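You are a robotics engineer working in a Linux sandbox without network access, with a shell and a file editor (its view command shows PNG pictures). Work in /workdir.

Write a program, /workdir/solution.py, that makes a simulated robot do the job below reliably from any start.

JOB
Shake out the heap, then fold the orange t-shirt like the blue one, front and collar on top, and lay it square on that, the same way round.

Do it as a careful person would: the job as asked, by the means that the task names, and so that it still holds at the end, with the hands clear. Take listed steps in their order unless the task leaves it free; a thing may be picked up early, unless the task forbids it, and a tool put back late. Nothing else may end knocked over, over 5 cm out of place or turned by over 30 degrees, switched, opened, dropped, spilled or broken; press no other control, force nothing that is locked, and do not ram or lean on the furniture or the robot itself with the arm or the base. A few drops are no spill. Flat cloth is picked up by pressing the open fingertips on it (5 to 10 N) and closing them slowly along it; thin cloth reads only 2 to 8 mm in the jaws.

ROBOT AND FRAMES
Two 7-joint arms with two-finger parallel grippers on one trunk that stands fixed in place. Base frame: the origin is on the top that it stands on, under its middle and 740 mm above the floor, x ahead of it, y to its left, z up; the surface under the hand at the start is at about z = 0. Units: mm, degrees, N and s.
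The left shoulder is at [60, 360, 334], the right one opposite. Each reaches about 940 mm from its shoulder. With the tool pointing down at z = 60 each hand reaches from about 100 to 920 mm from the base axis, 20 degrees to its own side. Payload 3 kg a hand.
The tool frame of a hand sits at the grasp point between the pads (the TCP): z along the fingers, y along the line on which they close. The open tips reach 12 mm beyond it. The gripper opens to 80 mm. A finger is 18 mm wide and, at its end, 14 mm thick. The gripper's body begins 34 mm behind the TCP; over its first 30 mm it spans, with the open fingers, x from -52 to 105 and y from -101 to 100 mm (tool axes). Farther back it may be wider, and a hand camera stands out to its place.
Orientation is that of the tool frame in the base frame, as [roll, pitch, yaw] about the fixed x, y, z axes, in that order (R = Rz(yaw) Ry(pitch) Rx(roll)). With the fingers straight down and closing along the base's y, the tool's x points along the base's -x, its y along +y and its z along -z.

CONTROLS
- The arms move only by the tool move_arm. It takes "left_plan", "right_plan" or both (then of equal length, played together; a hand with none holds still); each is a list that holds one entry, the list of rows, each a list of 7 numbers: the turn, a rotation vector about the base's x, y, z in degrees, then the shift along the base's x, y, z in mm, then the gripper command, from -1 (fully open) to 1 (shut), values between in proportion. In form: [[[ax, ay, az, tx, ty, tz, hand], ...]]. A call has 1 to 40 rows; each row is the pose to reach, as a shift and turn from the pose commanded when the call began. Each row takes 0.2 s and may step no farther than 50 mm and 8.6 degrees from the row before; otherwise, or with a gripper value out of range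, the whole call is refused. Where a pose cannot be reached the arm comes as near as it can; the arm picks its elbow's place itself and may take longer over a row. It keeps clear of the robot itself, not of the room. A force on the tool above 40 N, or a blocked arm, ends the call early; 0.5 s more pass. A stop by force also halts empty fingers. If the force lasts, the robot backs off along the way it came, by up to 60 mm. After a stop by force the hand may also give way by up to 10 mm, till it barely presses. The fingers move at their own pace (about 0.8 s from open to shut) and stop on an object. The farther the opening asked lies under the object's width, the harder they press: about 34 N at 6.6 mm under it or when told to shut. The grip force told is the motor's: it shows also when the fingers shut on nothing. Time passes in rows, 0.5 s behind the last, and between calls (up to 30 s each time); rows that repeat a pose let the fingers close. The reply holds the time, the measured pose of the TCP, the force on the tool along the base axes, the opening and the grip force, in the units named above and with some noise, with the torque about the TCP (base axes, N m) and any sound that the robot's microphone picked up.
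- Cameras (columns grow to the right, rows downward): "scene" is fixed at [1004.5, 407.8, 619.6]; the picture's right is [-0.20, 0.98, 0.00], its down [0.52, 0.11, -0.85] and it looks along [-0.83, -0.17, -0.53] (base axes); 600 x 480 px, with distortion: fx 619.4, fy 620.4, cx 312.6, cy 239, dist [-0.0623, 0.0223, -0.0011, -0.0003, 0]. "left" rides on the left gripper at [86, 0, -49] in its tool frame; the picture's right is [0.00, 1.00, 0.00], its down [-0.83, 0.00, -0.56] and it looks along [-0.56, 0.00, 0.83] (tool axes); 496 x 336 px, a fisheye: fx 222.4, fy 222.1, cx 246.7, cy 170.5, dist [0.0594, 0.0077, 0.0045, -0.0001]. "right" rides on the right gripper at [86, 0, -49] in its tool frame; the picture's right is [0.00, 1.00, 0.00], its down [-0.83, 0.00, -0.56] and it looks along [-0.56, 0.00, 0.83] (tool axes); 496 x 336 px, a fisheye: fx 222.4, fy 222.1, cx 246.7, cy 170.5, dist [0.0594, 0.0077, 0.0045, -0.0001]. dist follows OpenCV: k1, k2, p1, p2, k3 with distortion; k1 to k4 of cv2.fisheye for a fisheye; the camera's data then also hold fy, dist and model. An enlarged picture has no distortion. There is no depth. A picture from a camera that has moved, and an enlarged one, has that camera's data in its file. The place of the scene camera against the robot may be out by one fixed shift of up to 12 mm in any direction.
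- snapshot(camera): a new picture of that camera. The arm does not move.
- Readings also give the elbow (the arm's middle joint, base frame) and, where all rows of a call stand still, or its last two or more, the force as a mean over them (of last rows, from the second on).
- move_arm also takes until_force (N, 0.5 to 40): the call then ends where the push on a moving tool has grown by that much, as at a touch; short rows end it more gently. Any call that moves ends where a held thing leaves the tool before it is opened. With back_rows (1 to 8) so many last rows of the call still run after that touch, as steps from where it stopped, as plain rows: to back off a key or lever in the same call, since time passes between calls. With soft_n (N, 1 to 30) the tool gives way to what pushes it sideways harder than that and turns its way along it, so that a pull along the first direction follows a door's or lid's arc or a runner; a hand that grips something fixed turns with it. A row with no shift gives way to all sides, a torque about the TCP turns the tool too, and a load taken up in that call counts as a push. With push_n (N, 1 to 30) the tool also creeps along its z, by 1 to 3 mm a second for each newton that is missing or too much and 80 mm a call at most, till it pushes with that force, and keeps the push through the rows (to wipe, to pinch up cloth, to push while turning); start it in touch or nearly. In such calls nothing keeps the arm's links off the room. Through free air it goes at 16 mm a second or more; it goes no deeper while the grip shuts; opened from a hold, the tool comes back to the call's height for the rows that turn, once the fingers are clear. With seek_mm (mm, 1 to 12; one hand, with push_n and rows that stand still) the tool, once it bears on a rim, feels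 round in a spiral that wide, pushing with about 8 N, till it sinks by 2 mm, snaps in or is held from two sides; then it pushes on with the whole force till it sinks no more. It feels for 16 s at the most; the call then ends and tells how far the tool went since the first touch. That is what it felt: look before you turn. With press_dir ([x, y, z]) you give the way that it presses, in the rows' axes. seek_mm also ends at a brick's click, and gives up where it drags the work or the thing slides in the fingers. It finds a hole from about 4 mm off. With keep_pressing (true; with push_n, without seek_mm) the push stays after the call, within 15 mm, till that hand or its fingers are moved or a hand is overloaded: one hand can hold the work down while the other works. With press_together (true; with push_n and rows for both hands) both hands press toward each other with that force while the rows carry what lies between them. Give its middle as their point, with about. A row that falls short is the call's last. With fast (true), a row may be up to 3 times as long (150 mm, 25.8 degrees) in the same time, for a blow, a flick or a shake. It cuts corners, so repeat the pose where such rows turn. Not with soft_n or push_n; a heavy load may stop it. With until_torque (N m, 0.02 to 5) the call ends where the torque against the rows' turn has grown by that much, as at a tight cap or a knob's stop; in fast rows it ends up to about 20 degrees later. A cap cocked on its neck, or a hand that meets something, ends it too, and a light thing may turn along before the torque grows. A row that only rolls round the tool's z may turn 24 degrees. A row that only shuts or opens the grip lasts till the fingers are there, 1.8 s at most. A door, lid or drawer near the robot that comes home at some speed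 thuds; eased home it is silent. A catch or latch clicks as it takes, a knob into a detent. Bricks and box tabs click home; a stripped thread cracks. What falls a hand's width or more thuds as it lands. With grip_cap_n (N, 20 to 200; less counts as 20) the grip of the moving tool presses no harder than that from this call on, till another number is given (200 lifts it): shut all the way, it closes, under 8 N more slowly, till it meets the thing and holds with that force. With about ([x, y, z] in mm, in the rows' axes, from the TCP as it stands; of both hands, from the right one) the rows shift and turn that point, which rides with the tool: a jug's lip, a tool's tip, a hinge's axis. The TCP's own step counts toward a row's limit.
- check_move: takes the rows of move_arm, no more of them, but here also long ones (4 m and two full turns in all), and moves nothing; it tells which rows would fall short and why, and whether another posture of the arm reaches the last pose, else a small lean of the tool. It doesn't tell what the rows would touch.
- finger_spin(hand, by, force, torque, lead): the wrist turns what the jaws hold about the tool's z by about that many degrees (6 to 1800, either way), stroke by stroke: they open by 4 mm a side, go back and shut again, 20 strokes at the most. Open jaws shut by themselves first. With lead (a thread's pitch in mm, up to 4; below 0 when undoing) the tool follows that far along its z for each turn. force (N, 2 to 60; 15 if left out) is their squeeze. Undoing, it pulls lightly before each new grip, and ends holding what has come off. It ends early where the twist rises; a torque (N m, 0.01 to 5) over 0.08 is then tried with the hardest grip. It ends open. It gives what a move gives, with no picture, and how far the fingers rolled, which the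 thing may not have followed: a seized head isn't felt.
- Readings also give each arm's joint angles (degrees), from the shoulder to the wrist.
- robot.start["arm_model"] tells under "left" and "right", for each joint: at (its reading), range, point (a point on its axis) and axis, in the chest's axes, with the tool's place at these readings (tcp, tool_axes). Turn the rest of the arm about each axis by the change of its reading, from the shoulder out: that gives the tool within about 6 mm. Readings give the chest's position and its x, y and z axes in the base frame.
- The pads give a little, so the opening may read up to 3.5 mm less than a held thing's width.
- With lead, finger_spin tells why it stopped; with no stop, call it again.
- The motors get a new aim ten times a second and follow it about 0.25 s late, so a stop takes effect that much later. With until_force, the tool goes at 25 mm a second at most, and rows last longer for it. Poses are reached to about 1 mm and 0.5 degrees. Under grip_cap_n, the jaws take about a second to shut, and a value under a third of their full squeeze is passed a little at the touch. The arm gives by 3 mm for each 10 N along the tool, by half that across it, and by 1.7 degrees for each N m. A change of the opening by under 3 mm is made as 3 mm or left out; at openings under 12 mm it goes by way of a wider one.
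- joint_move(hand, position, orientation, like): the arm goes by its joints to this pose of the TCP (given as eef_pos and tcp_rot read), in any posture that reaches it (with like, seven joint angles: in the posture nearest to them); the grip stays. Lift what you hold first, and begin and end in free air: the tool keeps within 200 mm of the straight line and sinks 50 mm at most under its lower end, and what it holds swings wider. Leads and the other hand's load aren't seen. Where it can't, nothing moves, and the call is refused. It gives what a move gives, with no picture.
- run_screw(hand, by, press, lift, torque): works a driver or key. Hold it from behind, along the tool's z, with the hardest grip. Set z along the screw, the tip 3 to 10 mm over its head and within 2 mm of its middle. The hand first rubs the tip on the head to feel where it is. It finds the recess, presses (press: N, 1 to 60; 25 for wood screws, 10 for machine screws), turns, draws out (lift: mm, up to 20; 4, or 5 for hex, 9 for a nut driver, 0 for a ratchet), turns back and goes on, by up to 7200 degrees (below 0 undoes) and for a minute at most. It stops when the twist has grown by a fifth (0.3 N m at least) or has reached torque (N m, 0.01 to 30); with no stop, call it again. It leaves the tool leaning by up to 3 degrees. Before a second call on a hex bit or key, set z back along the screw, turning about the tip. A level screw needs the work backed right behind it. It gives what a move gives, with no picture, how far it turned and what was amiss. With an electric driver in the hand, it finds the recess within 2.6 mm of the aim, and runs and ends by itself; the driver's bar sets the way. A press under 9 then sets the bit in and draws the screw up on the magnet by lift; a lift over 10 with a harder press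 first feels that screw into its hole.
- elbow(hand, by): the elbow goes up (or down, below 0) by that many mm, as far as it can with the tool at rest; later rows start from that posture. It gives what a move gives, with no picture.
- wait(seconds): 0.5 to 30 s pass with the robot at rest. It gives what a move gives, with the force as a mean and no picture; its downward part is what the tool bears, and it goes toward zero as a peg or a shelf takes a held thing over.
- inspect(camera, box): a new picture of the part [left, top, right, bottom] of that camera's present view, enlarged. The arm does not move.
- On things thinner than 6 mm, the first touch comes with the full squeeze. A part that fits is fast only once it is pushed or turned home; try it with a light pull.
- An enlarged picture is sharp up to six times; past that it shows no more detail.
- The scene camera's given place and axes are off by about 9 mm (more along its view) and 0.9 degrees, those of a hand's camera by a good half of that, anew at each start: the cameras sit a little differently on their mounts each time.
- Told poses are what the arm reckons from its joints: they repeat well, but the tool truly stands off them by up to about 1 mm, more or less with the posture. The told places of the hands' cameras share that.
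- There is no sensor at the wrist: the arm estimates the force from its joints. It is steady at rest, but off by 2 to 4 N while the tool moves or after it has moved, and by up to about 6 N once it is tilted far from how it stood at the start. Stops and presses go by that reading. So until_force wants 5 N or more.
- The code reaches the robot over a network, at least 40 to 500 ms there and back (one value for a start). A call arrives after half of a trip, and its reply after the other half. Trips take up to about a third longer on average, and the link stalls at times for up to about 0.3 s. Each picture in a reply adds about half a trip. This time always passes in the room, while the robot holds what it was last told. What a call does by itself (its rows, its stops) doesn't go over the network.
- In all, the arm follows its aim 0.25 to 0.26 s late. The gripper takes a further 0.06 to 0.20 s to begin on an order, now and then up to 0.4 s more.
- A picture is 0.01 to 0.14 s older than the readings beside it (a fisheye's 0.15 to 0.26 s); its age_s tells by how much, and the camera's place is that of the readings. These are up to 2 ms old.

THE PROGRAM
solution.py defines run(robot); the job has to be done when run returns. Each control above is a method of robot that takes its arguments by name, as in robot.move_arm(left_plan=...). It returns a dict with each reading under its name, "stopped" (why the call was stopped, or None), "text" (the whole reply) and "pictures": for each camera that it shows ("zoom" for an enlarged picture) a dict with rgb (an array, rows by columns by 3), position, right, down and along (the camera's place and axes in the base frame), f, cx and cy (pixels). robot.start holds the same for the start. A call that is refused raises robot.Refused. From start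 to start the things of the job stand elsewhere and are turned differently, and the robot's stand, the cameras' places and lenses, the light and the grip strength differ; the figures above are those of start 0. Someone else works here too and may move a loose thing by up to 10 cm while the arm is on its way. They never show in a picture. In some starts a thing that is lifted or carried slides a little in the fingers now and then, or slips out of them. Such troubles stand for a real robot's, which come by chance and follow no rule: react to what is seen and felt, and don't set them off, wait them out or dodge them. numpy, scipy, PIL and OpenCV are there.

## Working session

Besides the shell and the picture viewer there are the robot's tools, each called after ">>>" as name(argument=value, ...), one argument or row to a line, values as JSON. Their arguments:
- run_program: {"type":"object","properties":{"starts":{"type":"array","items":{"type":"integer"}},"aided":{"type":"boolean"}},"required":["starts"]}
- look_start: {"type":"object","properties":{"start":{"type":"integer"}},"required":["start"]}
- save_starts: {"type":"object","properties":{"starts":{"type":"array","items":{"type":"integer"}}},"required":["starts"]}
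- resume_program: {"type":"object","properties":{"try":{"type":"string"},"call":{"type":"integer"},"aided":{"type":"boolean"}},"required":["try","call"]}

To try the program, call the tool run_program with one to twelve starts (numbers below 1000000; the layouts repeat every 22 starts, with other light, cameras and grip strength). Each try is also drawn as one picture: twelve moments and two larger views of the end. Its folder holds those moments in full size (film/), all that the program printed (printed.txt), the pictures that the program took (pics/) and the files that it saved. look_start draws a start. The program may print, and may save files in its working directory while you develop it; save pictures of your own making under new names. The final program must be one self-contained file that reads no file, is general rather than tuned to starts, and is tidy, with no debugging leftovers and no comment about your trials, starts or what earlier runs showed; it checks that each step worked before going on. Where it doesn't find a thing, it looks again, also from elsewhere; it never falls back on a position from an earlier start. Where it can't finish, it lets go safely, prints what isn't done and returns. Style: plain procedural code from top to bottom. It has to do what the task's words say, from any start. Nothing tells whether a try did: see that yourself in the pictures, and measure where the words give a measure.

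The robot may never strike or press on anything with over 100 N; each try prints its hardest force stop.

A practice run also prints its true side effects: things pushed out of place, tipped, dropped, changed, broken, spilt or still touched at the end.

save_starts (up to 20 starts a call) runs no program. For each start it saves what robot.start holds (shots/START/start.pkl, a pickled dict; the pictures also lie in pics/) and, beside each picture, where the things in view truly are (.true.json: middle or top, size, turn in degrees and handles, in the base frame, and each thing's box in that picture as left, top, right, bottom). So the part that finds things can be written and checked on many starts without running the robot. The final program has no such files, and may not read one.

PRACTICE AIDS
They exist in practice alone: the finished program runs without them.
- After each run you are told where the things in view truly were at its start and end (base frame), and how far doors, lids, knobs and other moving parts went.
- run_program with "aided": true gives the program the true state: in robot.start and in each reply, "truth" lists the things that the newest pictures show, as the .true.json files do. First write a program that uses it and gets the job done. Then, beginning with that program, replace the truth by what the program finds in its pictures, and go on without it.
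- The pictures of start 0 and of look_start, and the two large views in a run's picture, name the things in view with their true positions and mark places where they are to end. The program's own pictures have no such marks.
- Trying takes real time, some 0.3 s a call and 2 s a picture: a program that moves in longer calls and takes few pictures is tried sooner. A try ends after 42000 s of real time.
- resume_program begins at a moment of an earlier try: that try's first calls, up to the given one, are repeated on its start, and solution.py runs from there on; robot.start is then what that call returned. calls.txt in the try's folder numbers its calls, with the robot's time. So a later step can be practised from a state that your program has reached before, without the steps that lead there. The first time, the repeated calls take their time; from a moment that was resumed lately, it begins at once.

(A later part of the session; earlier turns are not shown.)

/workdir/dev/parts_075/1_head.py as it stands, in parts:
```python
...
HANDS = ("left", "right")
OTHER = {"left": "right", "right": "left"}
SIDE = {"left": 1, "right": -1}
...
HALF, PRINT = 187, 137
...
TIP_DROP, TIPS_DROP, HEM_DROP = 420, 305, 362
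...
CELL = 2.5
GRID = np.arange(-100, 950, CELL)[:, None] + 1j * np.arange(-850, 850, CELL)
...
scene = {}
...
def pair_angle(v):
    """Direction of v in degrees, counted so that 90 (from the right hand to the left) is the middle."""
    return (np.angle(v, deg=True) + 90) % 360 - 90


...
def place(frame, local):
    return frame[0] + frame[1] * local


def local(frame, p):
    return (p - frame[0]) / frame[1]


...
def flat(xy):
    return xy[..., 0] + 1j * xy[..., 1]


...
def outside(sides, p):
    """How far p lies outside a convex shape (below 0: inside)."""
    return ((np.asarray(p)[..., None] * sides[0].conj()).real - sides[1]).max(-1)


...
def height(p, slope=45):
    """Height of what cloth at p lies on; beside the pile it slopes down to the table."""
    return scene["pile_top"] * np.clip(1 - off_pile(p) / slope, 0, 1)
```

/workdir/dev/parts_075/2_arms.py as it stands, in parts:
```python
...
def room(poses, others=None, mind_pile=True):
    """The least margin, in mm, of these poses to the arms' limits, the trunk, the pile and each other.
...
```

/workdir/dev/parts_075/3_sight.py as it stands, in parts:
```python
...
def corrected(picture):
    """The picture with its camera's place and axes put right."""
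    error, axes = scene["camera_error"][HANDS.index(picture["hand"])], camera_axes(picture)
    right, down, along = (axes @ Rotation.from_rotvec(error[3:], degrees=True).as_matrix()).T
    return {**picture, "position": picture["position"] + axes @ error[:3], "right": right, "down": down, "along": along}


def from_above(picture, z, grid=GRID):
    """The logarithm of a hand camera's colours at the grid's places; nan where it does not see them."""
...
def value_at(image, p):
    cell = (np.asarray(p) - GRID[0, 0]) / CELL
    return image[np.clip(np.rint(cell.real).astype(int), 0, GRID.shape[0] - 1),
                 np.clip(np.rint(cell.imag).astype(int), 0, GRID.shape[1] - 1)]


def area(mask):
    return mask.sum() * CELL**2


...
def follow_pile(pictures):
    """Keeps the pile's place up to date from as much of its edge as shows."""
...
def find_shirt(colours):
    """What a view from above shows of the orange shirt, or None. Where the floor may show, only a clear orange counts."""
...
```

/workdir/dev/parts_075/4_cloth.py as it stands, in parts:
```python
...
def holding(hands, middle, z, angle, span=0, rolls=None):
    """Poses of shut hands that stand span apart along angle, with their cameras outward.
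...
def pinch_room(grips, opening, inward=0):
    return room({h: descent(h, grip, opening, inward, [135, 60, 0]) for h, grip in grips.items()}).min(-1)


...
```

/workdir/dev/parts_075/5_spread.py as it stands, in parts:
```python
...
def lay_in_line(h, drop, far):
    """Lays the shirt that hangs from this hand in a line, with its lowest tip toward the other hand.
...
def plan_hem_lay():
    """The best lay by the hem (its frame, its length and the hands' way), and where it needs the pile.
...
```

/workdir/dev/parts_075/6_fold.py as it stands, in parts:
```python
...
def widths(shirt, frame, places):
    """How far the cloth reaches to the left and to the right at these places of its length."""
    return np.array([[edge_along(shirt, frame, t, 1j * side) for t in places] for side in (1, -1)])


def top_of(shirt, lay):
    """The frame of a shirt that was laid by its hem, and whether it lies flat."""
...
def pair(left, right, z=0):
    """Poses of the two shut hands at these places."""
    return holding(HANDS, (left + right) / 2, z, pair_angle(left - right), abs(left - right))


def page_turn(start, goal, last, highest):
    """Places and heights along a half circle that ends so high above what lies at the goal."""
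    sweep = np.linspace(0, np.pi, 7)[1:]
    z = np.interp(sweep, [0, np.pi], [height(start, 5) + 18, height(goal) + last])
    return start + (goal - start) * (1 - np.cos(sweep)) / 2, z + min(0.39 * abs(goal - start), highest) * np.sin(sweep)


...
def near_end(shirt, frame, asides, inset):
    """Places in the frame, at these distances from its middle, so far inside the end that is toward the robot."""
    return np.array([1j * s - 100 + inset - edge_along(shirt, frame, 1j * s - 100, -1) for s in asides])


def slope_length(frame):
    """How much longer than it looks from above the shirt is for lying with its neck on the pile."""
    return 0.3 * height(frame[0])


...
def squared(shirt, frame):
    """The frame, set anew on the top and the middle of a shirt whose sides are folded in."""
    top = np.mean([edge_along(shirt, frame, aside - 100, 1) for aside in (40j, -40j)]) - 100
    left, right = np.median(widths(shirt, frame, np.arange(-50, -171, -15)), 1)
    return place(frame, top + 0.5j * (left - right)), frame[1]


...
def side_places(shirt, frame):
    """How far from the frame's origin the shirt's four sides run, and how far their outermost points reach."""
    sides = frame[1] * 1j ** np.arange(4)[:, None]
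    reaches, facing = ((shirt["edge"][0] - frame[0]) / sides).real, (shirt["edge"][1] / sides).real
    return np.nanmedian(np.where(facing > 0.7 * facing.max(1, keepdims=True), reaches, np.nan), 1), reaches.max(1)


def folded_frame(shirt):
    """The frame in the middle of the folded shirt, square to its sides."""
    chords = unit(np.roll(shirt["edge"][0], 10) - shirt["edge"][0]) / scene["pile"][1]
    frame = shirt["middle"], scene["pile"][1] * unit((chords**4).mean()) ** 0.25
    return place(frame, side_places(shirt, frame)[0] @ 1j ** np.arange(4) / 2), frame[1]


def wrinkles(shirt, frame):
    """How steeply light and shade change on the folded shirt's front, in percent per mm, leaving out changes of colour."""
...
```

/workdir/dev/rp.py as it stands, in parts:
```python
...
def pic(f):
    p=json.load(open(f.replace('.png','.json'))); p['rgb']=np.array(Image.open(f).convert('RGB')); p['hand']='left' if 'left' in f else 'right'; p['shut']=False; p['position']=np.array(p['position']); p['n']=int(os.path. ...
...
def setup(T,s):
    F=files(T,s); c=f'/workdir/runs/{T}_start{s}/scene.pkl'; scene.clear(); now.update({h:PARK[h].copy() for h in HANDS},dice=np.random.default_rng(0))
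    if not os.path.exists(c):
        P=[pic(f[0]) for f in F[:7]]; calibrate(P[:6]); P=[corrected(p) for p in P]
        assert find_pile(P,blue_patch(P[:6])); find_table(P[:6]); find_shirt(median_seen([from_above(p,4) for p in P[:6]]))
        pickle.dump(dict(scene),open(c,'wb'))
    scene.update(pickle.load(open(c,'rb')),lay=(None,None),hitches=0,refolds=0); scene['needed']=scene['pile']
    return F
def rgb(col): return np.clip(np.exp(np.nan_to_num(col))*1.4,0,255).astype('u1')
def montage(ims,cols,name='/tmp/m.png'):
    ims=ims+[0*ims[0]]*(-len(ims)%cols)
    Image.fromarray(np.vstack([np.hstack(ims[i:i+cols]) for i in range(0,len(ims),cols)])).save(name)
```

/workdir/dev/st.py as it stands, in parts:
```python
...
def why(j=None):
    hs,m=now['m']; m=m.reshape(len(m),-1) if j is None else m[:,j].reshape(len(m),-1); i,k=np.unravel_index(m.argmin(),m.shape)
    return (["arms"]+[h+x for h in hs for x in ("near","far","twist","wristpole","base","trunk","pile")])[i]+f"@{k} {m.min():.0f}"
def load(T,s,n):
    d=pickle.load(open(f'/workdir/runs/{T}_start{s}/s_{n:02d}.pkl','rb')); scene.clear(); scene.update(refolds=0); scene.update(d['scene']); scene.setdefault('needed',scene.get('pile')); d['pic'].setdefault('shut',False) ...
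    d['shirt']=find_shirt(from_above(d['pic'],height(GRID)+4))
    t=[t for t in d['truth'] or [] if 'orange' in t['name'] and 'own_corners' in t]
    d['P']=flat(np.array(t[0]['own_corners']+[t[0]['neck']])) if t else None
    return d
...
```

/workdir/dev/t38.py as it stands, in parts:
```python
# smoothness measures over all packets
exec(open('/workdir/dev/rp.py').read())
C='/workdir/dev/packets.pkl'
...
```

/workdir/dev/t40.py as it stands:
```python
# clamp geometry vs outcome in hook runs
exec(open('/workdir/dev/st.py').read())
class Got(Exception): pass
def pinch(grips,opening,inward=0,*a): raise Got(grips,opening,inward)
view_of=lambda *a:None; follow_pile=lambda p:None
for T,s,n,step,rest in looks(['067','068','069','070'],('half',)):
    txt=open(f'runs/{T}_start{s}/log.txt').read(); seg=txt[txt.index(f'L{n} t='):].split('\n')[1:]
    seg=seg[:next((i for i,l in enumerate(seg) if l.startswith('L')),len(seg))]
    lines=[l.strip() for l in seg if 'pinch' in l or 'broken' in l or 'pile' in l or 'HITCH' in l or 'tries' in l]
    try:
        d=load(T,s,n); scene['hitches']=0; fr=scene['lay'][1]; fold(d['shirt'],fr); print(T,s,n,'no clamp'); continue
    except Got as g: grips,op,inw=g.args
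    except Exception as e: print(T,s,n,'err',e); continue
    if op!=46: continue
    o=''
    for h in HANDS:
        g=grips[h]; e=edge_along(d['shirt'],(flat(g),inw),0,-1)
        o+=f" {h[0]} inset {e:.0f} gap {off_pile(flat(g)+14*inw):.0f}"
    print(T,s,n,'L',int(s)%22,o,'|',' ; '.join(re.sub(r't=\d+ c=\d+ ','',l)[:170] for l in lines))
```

```bash
cd /workdir && sed -i "s/^view_of=lambda/now['dice']=np.random.default_rng(0); view_of=lambda/" dev/t40.py && timeout 500 python3 dev/t40.py | sed -E 's/\[([0-9-]+), ([0-9-]+), ([0-9-]+), ([0-9-]+), ([0-9-]+), ([0-9-]+)\]/(z\3 \5,\6)/g' | cut -c1-230
```

```text
067 1232 9 L 0  l inset 36 gap 68 r inset 37 gap 39 | pinch l(z18 -5,13) op 4.6 r(z18 -7,-10) op 4.2 [z21.4 F0 [z18.6 F-0 [z21.3 F1 [z18.3 F1
067 1234 14 L 2  l inset 36 gap 319 r inset 38 gap 188 | pinch l(z18 -10,5) op 8.2 r(z18 0,-12) op 7.0 [z21.2 F-0 [z19.3 F6 [z21.3 F-0 [z19.4 F3
067 1236 9 L 4  l inset 39 gap 34 r inset 38 gap 51 | pinch l(z17 -8,8) op 6.7 r(z17 -4,-11) op 8.1 [z21.0 F2 [z19.1 F4 [z20.6 F2 [z18.9 F6 ; pile (623,104)@-140 [([629.0, 104.0, 30.0], 130.0), ([628.0, 97.0, 10.0], 128.0)]
067 1245 9 L 13  l inset 36 gap 28 r inset 37 gap 60 | pinch l(z17 -6,6) op 6.8 r(z18 -6,-10) op 6.3 [z20.9 F1 [z19.1 F6 [z21.4 F2 [z19.4 F5
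067 1248 14 L 16  l inset 39 gap 42 r inset 37 gap 47 | pinch l(z17 -8,8) op 6.4 r(z17 -3,-11) op 3.7 [z20.8 F1 [z17.8 F5 [z21.7 F1 [z18.8 F0 [z21.1 F1 [z18.2 F-1
068 1257 11 L 3  l inset 36 gap 57 r inset 38 gap 51 | pinch l(z18 -5,16) op 6.1 r(z18 -7,-16) op 7.2 [z21.5 F1 [z19.0 F4 [z21.7 F1 [z18.6 F2 ; pile (492,17)@-118 [([496.0, 18.0, 30.0], 152.0), ([496.0, 9.0, 10.0], 152.0)]
068 1261 9 L 7  l inset 37 gap 57 r inset 37 gap 19 | pinch l(z17 -8,9) op 6.9 r(z16 -3,-14) op 3.6 [z20.9 F1 [z18.8 F4 [z22.5 F6 [z19.0 F2 [z21.0 F2 [z16.9 F0 [z21.0 F1 [z15.9 F2 ; pile (516,47)@-129 [([520.0, 50.0, 30.0], 139.0)
068 1263 10 L 9  l inset 37 gap 29 r inset 36 gap 30 | pinch l(z17 -8,4) op 5.2 r(z17 -2,-11) op 6.7 [z20.2 F-0 [z17.5 F0 [z20.9 F0 [z18.8 F5
068 1264 9 L 10  l inset 38 gap 157 r inset 43 gap 292 | pile (551,187)@-119 [([552.0, 185.0, 30.0], 151.0), ([554.0, 185.0, 10.0], 149.0)] ; pinch l(z17 0,12) op 7.3 r(z18 -12,-8) op 7.3 [z20.9 F1 [z19.3 F8 [z21.1 F-0 [z19.2 F6
068 1268 18 L 14  l inset 37 gap 67 r inset 36 gap 38 | step broken off: stopped in row 2 (left hand): the arm was blocked (arm near the other arm); the commanded pose is now the measured one
068 1271 11 L 17  l inset 39 gap 286 r inset 37 gap 161 | pile (583,-230)@136 [([582.0, -231.0, 30.0], 46.0), ([575.0, -228.0, 10.0], 44.0)] ; pinch l(z17 -11,5) op 7.3 r(z17 1,-12) op 7.8 [z20.6 F1 [z18.9 F6 [z20.5 F2 [z19.1 F7
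069 1279 16 L 3  l inset 35 gap 55 r inset 38 gap 50 | step broken off: the right hand holds no cloth
069 1281 15 L 5  l inset 41 gap 47 r inset 36 gap 26 | step broken off: the right hand holds no cloth ; pile (527,-3)@-139 [([529.0, -4.0, 30.0], 132.0)]
069 1282 10 L 6  l inset 37 gap 48 r inset 38 gap 25 | pinch l(z18 -12,8) op 6.1 r(z19 2,-14) op 4.1 [z21.1 F1 [z17.6 F2 [z22.3 F3 [z20.0 F3
069 1282 26 L 6  l inset 32 gap 57 r inset 31 gap 19 | pinch l(z18 -11,9) op 6.4 r(z19 0,-14) op 4.9 [z21.1 F1 [z18.2 F0 [z22.3 F2 [z20.4 F2 ; pile (609,139)@-123 [([616.0, 139.0, 30.0], 148.0), ([616.0, 127.0, 10.0], 146.0)]
069 1284 9 L 8  l inset 37 gap 45 r inset 32 gap 26 | pinch l(z18 -10,5) op 5.1 r(z19 0,-12) op 7.5 [z21.3 F-0 [z18.5 F-0 [z22.5 F5 [z21.4 F7 ; pile (555,178)@-127 [([559.0, 178.0, 30.0], 142.0), ([562.0, 168.0, 10.0], 140.0)]
069 1286 12 L 10  l inset 36 gap 158 r inset 36 gap 296 | pile (544,177)@-119 [([543.0, 175.0, 30.0], 151.0), ([544.0, 175.0, 10.0], 149.0)] ; step broken off: stopped in row 7 (left hand): the arm was blocked (arm near the other 
069 1288 16 L 12  l inset 38 gap 35 r inset 36 gap 56 | pinch l(z17 -10,7) op 6.2 r(z18 -1,-12) op 7.4 [z20.4 F0 [z17.9 F2 [z21.4 F-0 [z19.7 F3
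069 1291 13 L 15  l inset 37 gap 65 r inset 36 gap 49 | pinch l(z17 -10,6) op 6.6 r(z18 1,-14) op 5.3 [z20.2 F0 [z18.4 F6 [z21.6 F-0 [z18.8 F3 ; step broken off: a hand fell short ; step broken off: a hand fell short
069 1291 27 L 15  l inset 36 gap 42 r inset 36 gap 49 | pinch l(z18 -10,6) op 4.0 r(z19 0,-14) op 6.3 [z21.2 F-0 [z18.1 F1 [z22.3 F1 [z20.8 F5
069 1293 11 L 17  l inset 37 gap 277 r inset 38 gap 146 | pinch l(z17 -10,5) op 6.8 r(z17 0,-12) op 7.2 [z21.0 F2 [z19.6 F7 [z21.0 F3 [z19.3 F7
069 1293 27 L 17  l inset 39 gap 56 r inset 36 gap 55 | pinch l(z16 -3,5) op 7.7 r(z18 -15,-8) op 8.9 [z19.8 F3 [z19.5 F8 [z22.1 F2 [z21.2 F7
069 1294 19 L 18  l inset 36 gap 37 r inset 39 gap 44 | pinch l(z17 -8,9) op 6.9 r(z17 -4,-11) op 5.3 [z20.7 F0 [z17.9 F1 [z20.8 F2 [z18.2 F5
069 1295 9 L 19  l inset 34 gap 61 r inset 37 gap 20 | pinch l(z18 -10,10) op 4.0 r(z17 0,-17) op 4.3 [z21.5 F0 [z18.1 F0 [z22.1 F2 [z19.1 F2 [z21.3 F3 [z17.2 F1 ; pile (592,83)@-114 [([595.0, 85.0, 30.0], 156.0), ([601.0, 75.0, 1
069 1295 19 L 19  l inset 37 gap 55 r inset 37 gap 40 | step broken off: the right hand holds no cloth
070 1298 10 L 0  l inset 38 gap 70 r inset 35 gap 45 | step broken off: stopped in row 5 (left hand): the arm was blocked (arm near the other arm); the commanded pose is now the measured one
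070 1301 15 L 3  l inset 38 gap 29 r inset 38 gap 36 | pinch l(z17 -3,10) op 6.3 r(z16 -3,-10) op 4.8 [z19.5 F3 6.3] [z18.5 F1 4.8]
070 1304 11 L 6  l inset 38 gap 53 r inset 36 gap 25 | pinch l(z17 -3,13) op 6.0 r(z18 -3,-13) op 6.8 [z19.5 F3 6.0] [z20.6 F3 6.8] ; pile (562,1)@-122 []
070 1305 15 L 7  l inset 39 gap 47 r inset 35 gap 26 | pinch l(z17 -5,5) op 6.1 r(z19 2,-16) op 7.5 [z19.0 F0 6.1] [z21.5 F5 7.5] ; pile (544,106)@-125 []
070 1307 11 L 9  l inset 39 gap 60 r inset 36 gap 43 | pinch l(z17 -5,5) op 7.1 r(z18 1,-13) op 6.3 [z19.7 F6 7.1] [z20.3 F5 6.3]
070 1311 16 L 13  l inset 38 gap 34 r inset 37 gap 49 | pinch l(z17 -3,6) op 7.1 r(z17 -3,-10) op 8.2 [z19.1 F5 7.1] [z19.6 F3 8.2]
070 1314 15 L 16  l inset 38 gap 57 r inset 38 gap 59 | pinch l(z17 -6,9) op 7.5 r(z17 0,-10) op 5.0 [z19.2 F6 7.5] [z19.5 F2 5.0]
070 1315 11 L 17  l inset 40 gap 256 r inset 37 gap 139 | pinch l(z18 -8,7) op 7.3 r(z17 4,-13) op 6.7 [z20.6 F3 7.3] [z19.7 F4 6.7]
070 1318 17 L 20  l inset 37 gap 81 r inset 38 gap 77 | pinch l(z18 -7,8) op 6.8 r(z18 1,-10) op 6.1 [z20.0 F5 6.8] [z20.1 F4 6.1]
070 1319 10 L 21  l inset 35 gap 47 r inset 33 gap 60 | pinch l(z16 -5,4) op 7.0 r(z18 2,-13) op 5.9 [z18.9 F3 7.0] [z20.5 F4 5.9] ; pile (569,133)@-133 []
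```

```bash
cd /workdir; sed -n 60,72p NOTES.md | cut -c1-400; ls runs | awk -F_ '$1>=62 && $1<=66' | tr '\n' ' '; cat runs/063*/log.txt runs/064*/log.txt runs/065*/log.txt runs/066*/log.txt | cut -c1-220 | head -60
```

```text
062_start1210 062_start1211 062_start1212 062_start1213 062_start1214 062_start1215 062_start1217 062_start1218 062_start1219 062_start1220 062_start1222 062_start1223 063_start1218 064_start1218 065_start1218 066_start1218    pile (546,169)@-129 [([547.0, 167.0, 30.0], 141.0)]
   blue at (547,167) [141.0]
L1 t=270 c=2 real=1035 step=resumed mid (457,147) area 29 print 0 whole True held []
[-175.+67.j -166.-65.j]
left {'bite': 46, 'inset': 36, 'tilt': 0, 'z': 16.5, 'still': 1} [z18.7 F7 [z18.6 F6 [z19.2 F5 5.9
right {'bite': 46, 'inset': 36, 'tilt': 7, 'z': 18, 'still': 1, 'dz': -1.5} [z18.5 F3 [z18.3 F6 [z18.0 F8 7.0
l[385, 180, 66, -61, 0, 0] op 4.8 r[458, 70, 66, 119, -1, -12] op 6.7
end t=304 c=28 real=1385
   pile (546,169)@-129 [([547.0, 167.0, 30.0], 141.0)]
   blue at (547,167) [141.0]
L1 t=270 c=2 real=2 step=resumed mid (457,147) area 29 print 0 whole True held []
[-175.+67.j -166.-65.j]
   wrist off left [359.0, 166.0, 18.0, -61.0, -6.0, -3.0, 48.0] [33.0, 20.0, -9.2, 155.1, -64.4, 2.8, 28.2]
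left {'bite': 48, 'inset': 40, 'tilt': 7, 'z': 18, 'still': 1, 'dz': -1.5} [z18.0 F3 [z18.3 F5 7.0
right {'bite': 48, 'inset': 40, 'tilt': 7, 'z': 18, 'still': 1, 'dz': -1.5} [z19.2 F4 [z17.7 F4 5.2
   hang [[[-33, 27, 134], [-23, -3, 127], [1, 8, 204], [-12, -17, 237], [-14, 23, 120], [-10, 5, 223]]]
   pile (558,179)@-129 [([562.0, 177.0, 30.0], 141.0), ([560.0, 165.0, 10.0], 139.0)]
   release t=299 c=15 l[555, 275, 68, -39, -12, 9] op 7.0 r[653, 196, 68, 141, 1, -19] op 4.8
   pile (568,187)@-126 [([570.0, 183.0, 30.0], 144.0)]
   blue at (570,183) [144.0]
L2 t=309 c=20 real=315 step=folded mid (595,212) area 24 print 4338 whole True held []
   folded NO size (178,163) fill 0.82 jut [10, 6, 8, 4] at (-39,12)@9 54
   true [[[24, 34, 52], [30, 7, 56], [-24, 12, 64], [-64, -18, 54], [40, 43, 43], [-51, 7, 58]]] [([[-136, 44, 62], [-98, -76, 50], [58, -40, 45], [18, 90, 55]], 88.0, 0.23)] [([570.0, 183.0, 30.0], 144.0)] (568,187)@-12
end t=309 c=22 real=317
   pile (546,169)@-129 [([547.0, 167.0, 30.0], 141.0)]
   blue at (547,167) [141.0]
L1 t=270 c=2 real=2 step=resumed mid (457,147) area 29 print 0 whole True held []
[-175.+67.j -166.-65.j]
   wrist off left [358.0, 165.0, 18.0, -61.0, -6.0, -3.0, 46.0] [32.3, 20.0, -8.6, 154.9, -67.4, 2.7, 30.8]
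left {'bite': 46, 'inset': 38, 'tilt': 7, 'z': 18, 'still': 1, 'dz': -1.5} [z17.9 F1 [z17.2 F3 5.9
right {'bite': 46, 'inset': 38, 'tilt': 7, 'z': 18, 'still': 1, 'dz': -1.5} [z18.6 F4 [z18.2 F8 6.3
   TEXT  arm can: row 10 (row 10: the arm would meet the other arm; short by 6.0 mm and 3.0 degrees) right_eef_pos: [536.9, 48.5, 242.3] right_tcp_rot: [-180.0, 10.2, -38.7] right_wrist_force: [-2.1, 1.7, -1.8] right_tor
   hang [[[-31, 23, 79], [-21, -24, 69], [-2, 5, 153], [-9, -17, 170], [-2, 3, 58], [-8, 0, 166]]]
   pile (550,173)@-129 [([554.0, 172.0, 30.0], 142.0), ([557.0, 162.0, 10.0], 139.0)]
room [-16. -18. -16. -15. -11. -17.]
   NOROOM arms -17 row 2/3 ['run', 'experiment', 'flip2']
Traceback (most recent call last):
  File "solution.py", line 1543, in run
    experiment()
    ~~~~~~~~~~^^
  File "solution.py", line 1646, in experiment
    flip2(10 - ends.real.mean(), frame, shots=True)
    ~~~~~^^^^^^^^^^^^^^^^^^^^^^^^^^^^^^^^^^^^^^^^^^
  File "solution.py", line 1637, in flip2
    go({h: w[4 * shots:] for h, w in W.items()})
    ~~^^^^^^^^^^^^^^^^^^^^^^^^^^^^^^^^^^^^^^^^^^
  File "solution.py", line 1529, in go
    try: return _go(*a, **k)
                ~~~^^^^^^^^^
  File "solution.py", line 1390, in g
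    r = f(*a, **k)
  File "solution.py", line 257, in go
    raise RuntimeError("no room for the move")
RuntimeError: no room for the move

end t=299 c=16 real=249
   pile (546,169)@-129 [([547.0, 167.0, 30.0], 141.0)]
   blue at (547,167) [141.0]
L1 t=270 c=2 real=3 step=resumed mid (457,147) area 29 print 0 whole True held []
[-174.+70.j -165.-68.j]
```

```bash
cd /workdir && cat dev/t38.py; cat > dev/t41.py <<'E'
# all folded packets of hook-less runs, with the blue shirt of the same start -> /tmp/pk.pkl
exec(open('/workdir/dev/rp.py').read())
from multiprocessing import Pool
def one(d):
    T,s=os.path.basename(d).split('_start'); F=setup(T,s); out=[]; P0=scene['pile']
    k=(np.arange(120)-60)*CELL
    blue=from_above(corrected(pic(F[6][0])),scene['pile_top']-5,place(P0,-k[:,None]-1j*k))
    for i in range(9,len(F)):
        if F[i-1][1]==F[i-2][1]+1 and not (i+1<len(F) and F[i+1][1]==F[i][1]+1) or i==len(F)-1:
            p=corrected(pic(F[i][0])); scene['pile']=(flat(p['position']),P0[1]); z=scene['pile_top']+18
            sh=find_shirt(from_above(p,z))
            if not sh or not 22000<area(sh['mask'])<42000 or len(sh['print'])*CELL**2<2200 or not sh['whole']: continue
            fr=folded_frame(sh); runs,reaches=side_places(sh,fr)
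            if (reaches[:2]+reaches[2:]).max()>250: continue
            out.append(dict(T=T,s=s,i=i,t=F[i][2],wr=wrinkles(sh,fr),blue=blue,col=from_above(p,z,place(fr,-k[:,None]-1j*k)),mask=value_at(sh['mask'],place(fr,-k[:,None]-1j*k)),pr=local(fr,sh['print'].mean()),size=reaches[:2]+reaches[2:],jut=(reaches-runs).max(),hand=p['hand'],bh=pic(F[6][0])['hand']))
    return out
with Pool(6) as p: R=sum(p.map(one,sorted(glob.glob('/workdir/runs/07[45]_start*'))),[])
pickle.dump(R,open('/tmp/pk.pkl','wb')); print(len(R))
E
nproc; timeout 500 python3 dev/t41.py; cat > /tmp/v.py <<'E'
exec(open('/workdir/dev/rp.py').read())
R=pickle.load(open('/tmp/pk.pkl','rb')); k=(np.arange(120)-60)*CELL; g=-k[:,None]-1j*k; ims=[]
for r in sorted(R,key=lambda r:r['wr']):
    m=(abs(g.imag)<62)&(g.real>-72)&(g.real<25)
    sl=np.hypot(*np.gradient(cv2.GaussianBlur(r['blue'][...,2],(0,0),1.3),CELL))[m]
    b=100*np.percentile(sl,90); print(r['s'],r['i'],round(r['wr'],2),round(b,2),round(r['wr']/b,2))
    im=cv2.resize(rgb(r['col'])[8:-8,8:-8],(190,190),interpolation=cv2.INTER_CUBIC); cv2.putText(im,f"{r['s']}:{r['i']} {r['wr']:.2f} b{b:.2f}",(2,11),0,.42,(255,255,0)); ims.append(im)
montage(ims,8)
E
python3 /tmp/v.py | tr '\n' ';'
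```

```text
# smoothness measures over all packets
exec(open('/workdir/dev/rp.py').read())
C='/workdir/dev/packets.pkl'
if not os.path.exists(C):
    S=[]
    for T,s,n,step,rest in looks(['067','068','069','070'],('folded',)):
        d=load(T,s,n); S.append((f'{s}:{n}',d['pic'],dict(scene)))
    for a in '1321:205:-575:53 1322:318:-516:58 1324:642:103:130 1328:545:179:145 1330:586:300:174 1331:607:97:140 1332:424:66:141 1334:496:-18:129 1335:472:78:132 1338:597:64:136 1339:535:-4:140 1325:518:-10:129:20 1328:520:185:135:22 1328:520:185:135:57 1334:566:35:130:45'.split():
        s,x,y,yaw,n=(a+':-1').split(':')[:5]; F=setup('074',s); scene['pile']=complex(float(x),float(y)),heading(float(yaw)+90); S.append((f'{s}:{n}',corrected(pic(F[int(n)][0])),dict(scene)))
    pickle.dump(S,open(C,'wb'))
def wr2(sh,fr,col,sig=1.3,margin=13,pc=90):
    daisy=sh['print'].mean(); col=cv2.GaussianBlur(col,(0,0),sig)
    plain=~grown(~sh['mask'],margin)&(abs(GRID-daisy-PRINT*fr[1])>72)
    sl=np.array(np.gradient(col,CELL,axis=(0,1)))[:,plain]
    A=sl[...,1:]-sl[...,:1]; k=np.linalg.lstsq(A.reshape(-1,2),sl[...,0].ravel(),rcond=None)[0]
    return 100*np.percentile(np.hypot(*(sl[...,0]-A@k)),pc)
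R=[]
for name,p,sc in pickle.load(open(C,'rb')):
    scene.clear(); scene.update(sc); z=scene['pile_top']+18; col=from_above(p,z); sh=find_shirt(col)
    if not sh or len(sh['print'])<50: continue
    fr=folded_frame(sh); a,b=wrinkles(sh,fr),wr2(sh,fr,col)
    k=(np.arange(170)-85)*1.5; im=rgb(from_above(p,z,place(fr,-k[:,None]-1j*k))).copy(); cv2.putText(im,f"{name} {a:.2f} {b:.2f}",(2,10),0,.38,(255,255,255)); cv2.putText(im,f"a{area(sh['mask'])/1000:.1f}",(2,166),0,.38,(255,255,255)); R.append((b,im))
montage([im for _,im in sorted(R,key=lambda r:r[0])],9)
2
44
1347 20 0.71 0.5 1.42;1347 47 0.78 0.5 1.55;1334 85 0.78 0.53 1.48;1348 33 0.81 0.5 1.61;1349 23 0.82 0.54 1.52;1334 84 0.86 0.53 1.62;1349 22 0.87 0.54 1.62;1335 44 0.89 0.49 1.8;1335 43 0.92 0.49 1.86;1321 33 0.93 0.51 1.82;1345 119 0.97 0.57 1.7;1347 72 0.97 0.5 1.95;1350 21 1.08 0.56 1.92;1321 30 1.09 0.51 2.12;1322 29 1.09 0.57 1.9;1331 30 1.09 0.56 1.96;1362 43 1.09 0.48 2.26;1362 44 1.1 0.48 2.28;1330 22 1.12 0.57 1.98;1339 20 1.17 0.61 1.92;1330 21 1.19 0.57 2.11;1342 22 1.2 0.64 1.87;1325 20 1.2 0.67 1.81;1359 27 1.25 0.51 2.44;1338 22 1.27 0.53 2.41;1363 25 1.34 0.61 2.17;1324 22 1.34 0.51 2.61;1359 25 1.5 0.51 2.93;1322 26 1.52 0.57 2.65;1332 26 1.68 0.66 2.55;1328 57 1.7 0.6 2.85;1332 27 1.72 0.66 2.6;1334 45 1.78 0.53 3.37;1328 59 1.82 0.6 3.06;1358 85 1.94 0.56 3.47;1328 22 1.94 0.6 3.27;1355 125 1.95 0.63 3.08;1355 20 2.05 0.63 3.22;1358 86 2.06 0.56 3.7;1351 83 2.1 0.63 3.33;1351 81 2.21 0.63 3.51;1351 49 2.29 0.63 3.63;1351 65 2.38 0.63 3.78;1358 28 2.54 0.56 4.55;
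```

View /tmp/m.png

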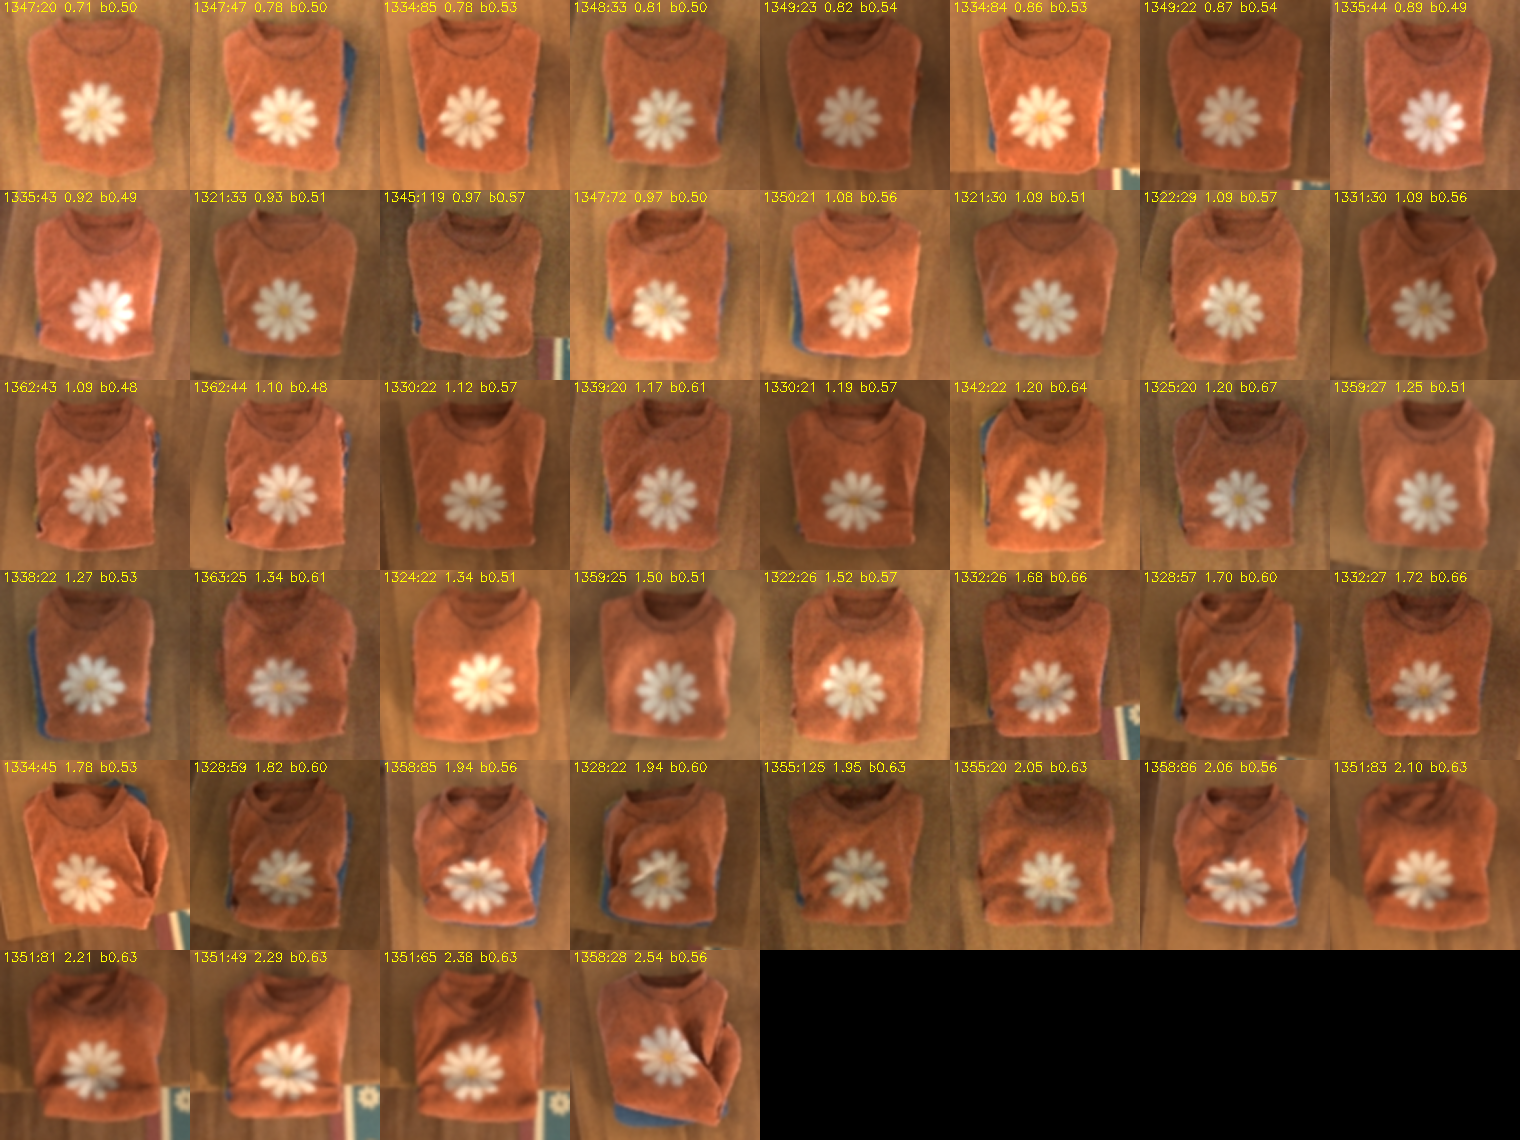

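```bash
cd /workdir && cat > dev/t42.py <<'E'
# hem fold decisions of hook-less runs: start:hemlook:look
exec(open('/workdir/dev/rp.py').read())
for a in sys.argv[2:]:
    s,n0,n=a.split(':'); F=setup(sys.argv[1],s)
    for i in range(6,int(n0)+1):
        if not((i+1<len(F) and F[i+1][1]==F[i][1]+1) or F[i-1][1]==F[i][1]-1) and (i<12 or i>int(n0)-4): follow_pile([corrected(pic(F[i][0]))])
    (lay,laid,_),need=plan_hem_lay()
    see=lambda i:find_shirt(from_above(corrected(pic(F[int(i)][0])),height(GRID)+4))
    fr,ok=top_of(see(n0),lay); sh=see(n); fr=squared(sh,fr); hems=near_end(sh,fr,(-58,-35,35,58),0).real; hem=min(hems.max(),np.median(hems)+18)
    print(s,n,'pile',np.round(scene['pile'][0]),'need',np.round(need[0]),'lay',np.round(lay[0]),round(np.angle(lay[1],deg=True)),laid,'top',np.round(local(lay,fr[0])),'hem',hems,'edge',round(outside(scene['table'],scene['pile'][0])))
    o=''
    for inset in range(30,91,15):
        left,right=widths(sh,fr,hem+inset+np.array([-10,0,10])).mean(1); span=max(left+right-34,124)
        ends=hem+inset+1j*((left-right)/2+np.array([.5,-.5])*span); grips=pair(*place(fr,ends))
        pinch_room(grips,28,fr[1]); o+=f" | {inset}: {why()}"
        start,goal=place(fr,np.array([ends.mean(),2*(slope_length(fr)-HALF)-hem-inset-14]))
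        room(holding(HANDS,*page_turn(start,goal,38,150),pair_angle(1j*fr[1]),span+2)); o+=f", {why()}"
        if inset==30: o+=f" span {span:.0f} {np.round(place(fr,ends))}"
    print('    ',o)
E
timeout 500 python3 dev/t42.py 075 1345:31:33 1345:113:115 1351:18:20 1351:43:45 1351:58:61 1351:75:77 1347:14:16
```

```text
1345 33 pile (467+15j) need (480+0j) lay (465+0j) 0 355 top (3-5j) hem [-365. -364. -369. -370.] edge -105
      | 30: arms@1 -31, righttrunk@0 3 span 124 [137.+70.j 132.-54.j] | 45: arms@1 -19, righttrunk@0 11 | 60: arms@1 -8, arms@0 16 | 75: arms@0 6, arms@0 15 | 90: arms@0 8, arms@0 15
1345 115 pile (492+20j) need (495+15j) lay (480+15j) 0 370 top (2+6j) hem [-371. -369. -369. -371.] edge -90
      | 30: arms@1 -31, righttrunk@0 9 span 133 [143.+89.j 143.-44.j] | 45: arms@1 -22, righttrunk@0 20 | 60: arms@0 -5, arms@0 26 | 75: arms@0 7, arms@0 27 | 90: arms@0 9, arms@0 30
1351 20 pile (500+139j) need (512+142j) lay (498+136j) 23 355 top (17+5j) hem [-378. -377. -375. -377.] edge -94
      | 30: lefttrunk@2 3, leftnear@0 29 span 138 [165.+86.j 216.-42.j] | 45: arms@0 4, leftnear@2 33 | 60: arms@0 6, leftnear@2 29 | 75: arms@0 5, leftnear@2 29 | 90: arms@0 11, leftnear@0 32
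1351 45 pile (516+160j) need (512+142j) lay (498+136j) 23 355 top (4+1j) hem [-373. -372. -370. -370.] edge -69
      | 30: lefttrunk@2 -6, leftnear@1 30 span 131 [160.+76.j 208.-45.j] | 45: arms@0 1, arms@5 31 | 60: arms@0 2, leftnear@0 33 | 75: arms@0 4, leftnear@0 28 | 90: arms@0 11, leftnear@2 30
1351 61 pile (515+160j) need (512+142j) lay (498+136j) 23 355 top (-8+5j) hem [-360. -362. -363. -365.] edge -69
      | 30: lefttrunk@2 -7, arms@0 29 span 135 [156.+81.j 206.-44.j] | 45: arms@0 2, arms@0 32 | 60: arms@0 2, leftnear@0 29 | 75: arms@0 1, leftnear@0 28 | 90: arms@0 7, leftnear@2 29
1351 77 pile (518+161j) need (512+142j) lay (498+136j) 23 355 top (-19+5j) hem [-338. -342. -350. -354.] edge -67
      | 30: arms@0 -6, arms@0 26 span 124 [169.+78.j 215.-38.j] | 45: arms@0 -6, arms@0 27 | 60: arms@0 -1, arms@5 30 | 75: arms@0 1, leftnear@1 29 | 90: arms@0 7, arms@5 31
1347 16 pile (510-11j) need (525+0j) lay (510+0j) 0 400 top (-5+7j) hem [-358. -355. -357. -357.] edge -160
      | 30: arms@0 8, arms@0 32 span 127 [180.+65.j 181.-62.j] | 45: arms@0 14, arms@0 34 | 60: arms@0 14, arms@0 34 | 75: arms@0 16, arms@0 36 | 90: arms@0 15, arms@0 36
```

```bash
cd /workdir && cat > dev/t43.py <<'E'
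# line looks of hook-less runs: excess and what followed
exec(open('/workdir/dev/rp.py').read())
from multiprocessing import Pool
shake_and_lay=lambda w:None
def one(d):
    T,s=os.path.basename(d).split('_start'); F=setup(T,s); C=[l.split() for l in open(d+'/calls.txt')]; o=[]; i=7; prev=None; L=[]
    while i<len(F):
        two=i+1<len(F) and F[i+1][1]==F[i][1]+1
        if two: o.append('t'); i+=2; prev=None; continue
        p=corrected(pic(F[i][0])); follow_pile([p]); sh=find_shirt(from_above(p,height(GRID)+4)); h=OTHER[p['hand']]
        nxt=i+2<len(F) and F[i+2][1]==F[i+1][1]+1
        A=area(sh['mask'])/1000 if sh else 0
        if sh and 20<A<62 and SIDE[h]*sh['middle'].imag>15 and sh['middle'].real<400 and i>7 and not(o and o[-1]=='t' and F[i][2]-F[i-1][2]<19.5 and abs(sh['middle'].imag)<40):
            scene['needed']=scene['pile']; globals()['glance']=lambda q,z=0:(scene.update(q=q),sh)[1]
            second=prev is not None and F[i][2]-F[i-1][2]<23
            try:
                e=lay_in_line(h,TIP_DROP+max(prev,-130)-40,330)[0] if second else lay_in_line(h,TIP_DROP,270)[0]
                off=abs(scene['q']-flat(p['position']))
                o.append(f"{'+' if second else h[0]}{i}({e:.0f}{'?' if off>15 else ''})"); prev=None if second else e
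            except RuntimeError: o.append('x')
        else: o.append('FLAT' if A>85 else '.'); prev=None
        i+=1
    return s+' '+' '.join(o)
with Pool(2) as p: print('\n'.join(p.map(one,sorted(glob.glob('/workdir/runs/07[45]_start*')))))
E
timeout 550 python3 dev/t43.py
```

```text
1321 . r8(53?) t t . . . . . . . . . . . FLAT . . . t . . . .
1322 . r8(59?) t t . . . . . FLAT FLAT . . . . t . . . .
1324 . l8(31) t t . FLAT . . . . . t .
1325 . l8(31) t t . FLAT . . . t . r21(48) t t . FLAT r28(36) t . t t t t r40(-29) r41(-110) r42(-54) r43(-101) r44(-62) r45(-95) r46(-71) r47(-81) r48(-58) r49(-98) . r51(69) t t t t r60(-27) l61(55) t t r66(30) t l69(69) t t r74(-34) l75(16) t t t r82(75) t t t t l91(87) t t . FLAT l98(43) t t . FLAT
1328 . . . l10(32) t t . FLAT . . . t . . . l25(-60) l26(-99) l27(-13) t t . FLAT r34(-1) t t . FLAT FLAT FLAT FLAT . l45(54) t t . FLAT . . . t . . .
1330 . . . l10(75) t . FLAT FLAT . . . t . .
1331 . l8(21) t t t . FLAT r17(34) t t . FLAT . . . . t .
1332 . . . l10(-54) l11(28) t . FLAT r16(21) t . FLAT FLAT . . t . .
1334 . . . l10(31) t t . FLAT . . . l20(69) t t t t . FLAT r31(65) t t . FLAT FLAT l39(56?) . . . t . l46(6) t t t t r55(-43) r56(-52) r57(-18) l58(41) t t t . FLAT l67(24) t t . FLAT l74(80) t . FLAT . l80(13?) . t . .
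1335 . . . l10(28) t t . FLAT r17(48) t t . FLAT r24(-9) t t t t l33(98) t . FLAT . . . t . .
1338 . l8(92) t t . FLAT . . . . . t .
1339 . r8(10) t . FLAT . . . . . t .
1342 . l8(48) t t . FLAT . . . . . t .
1345 . . l9(-206?) . l11(-48?) r12(-54) +13(-30) l14(78) t t t t . FLAT r25(49?) t t . FLAT . . . . . r37(-91) +38(-84) l39(44) t t t t . t t t t r57(51) t t t t . t t t . . . l76(10) t t . FLAT l83(-43) +84(-14) r85(41) t t t t l94(-53) +95(-49) r96(9) t l99(-35) +100(-11) r101(-4) . l103(-1) +104(18) r105(5) t t t . FLAT FLAT . . t .
1347 . l8(47) t t . FLAT . . . t . r21(10) t t t t l30(57) t t . FLAT r37(8) t . FLAT . . . t . r48(8) t . l52(6) t t . FLAT r59(13) t t . FLAT FLAT . . . t .
1348 . l8(20) t t r13(83) t t . FLAT l20(41) t t . FLAT . . . . t .
1349 . . . . . l12(49) t . FLAT . l18(74?) . t . .
1350 . l8(29) t t . FLAT . . . . t .
1351 . . . . . l12(23) t t . FLAT FLAT . . . . . l25(36) t t . FLAT l32(13) t r35(-1) . l37(87) t t . FLAT . . . t . l50(-61) +51(-26) r52(109) t t . FLAT FLAT . . . t . . l67(-24) +68(2?) r69(86) t t . FLAT . . . t . . .
1355 . l8(17) t t . FLAT . . . t . . r22(82) t t t t l31(51) t t t t l40(39) t t t t l49(29) t t . FLAT r56(-9) +57(4) l58(68) t t t t r67(90) t t t t r76(-31) +77(8) l78(18) t t t t . FLAT r89(17) t t . FLAT . . . l99(-61) +100(-36) l101(39) t t . FLAT r108(49) t t . FLAT l115(82) t . FLAT . . . t .
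1358 . l8(87) t t . FLAT l15(36) t t . FLAT . . . . t . . l30(-45) l31(-36) +32(-13) r33(38) t t t t l42(-43) +43(-27) l44(-66) +45(-47) l46(-60) +47(-33) r48(36) t t . . . FLAT r57(67) t t t t l66(-12) +67(-4) r68(59) t t . FLAT l75(102) t . FLAT . . . t . .
1359 . r8(44?) t t . . . . . FLAT FLAT . . . t . . .
1362 . . . l10(76) t t t t . FLAT l21(23) t t t t l30(18) t t . FLAT FLAT . . . t . .
1363 . l8(47) t t r13(56) t t . FLAT . . . t .
```

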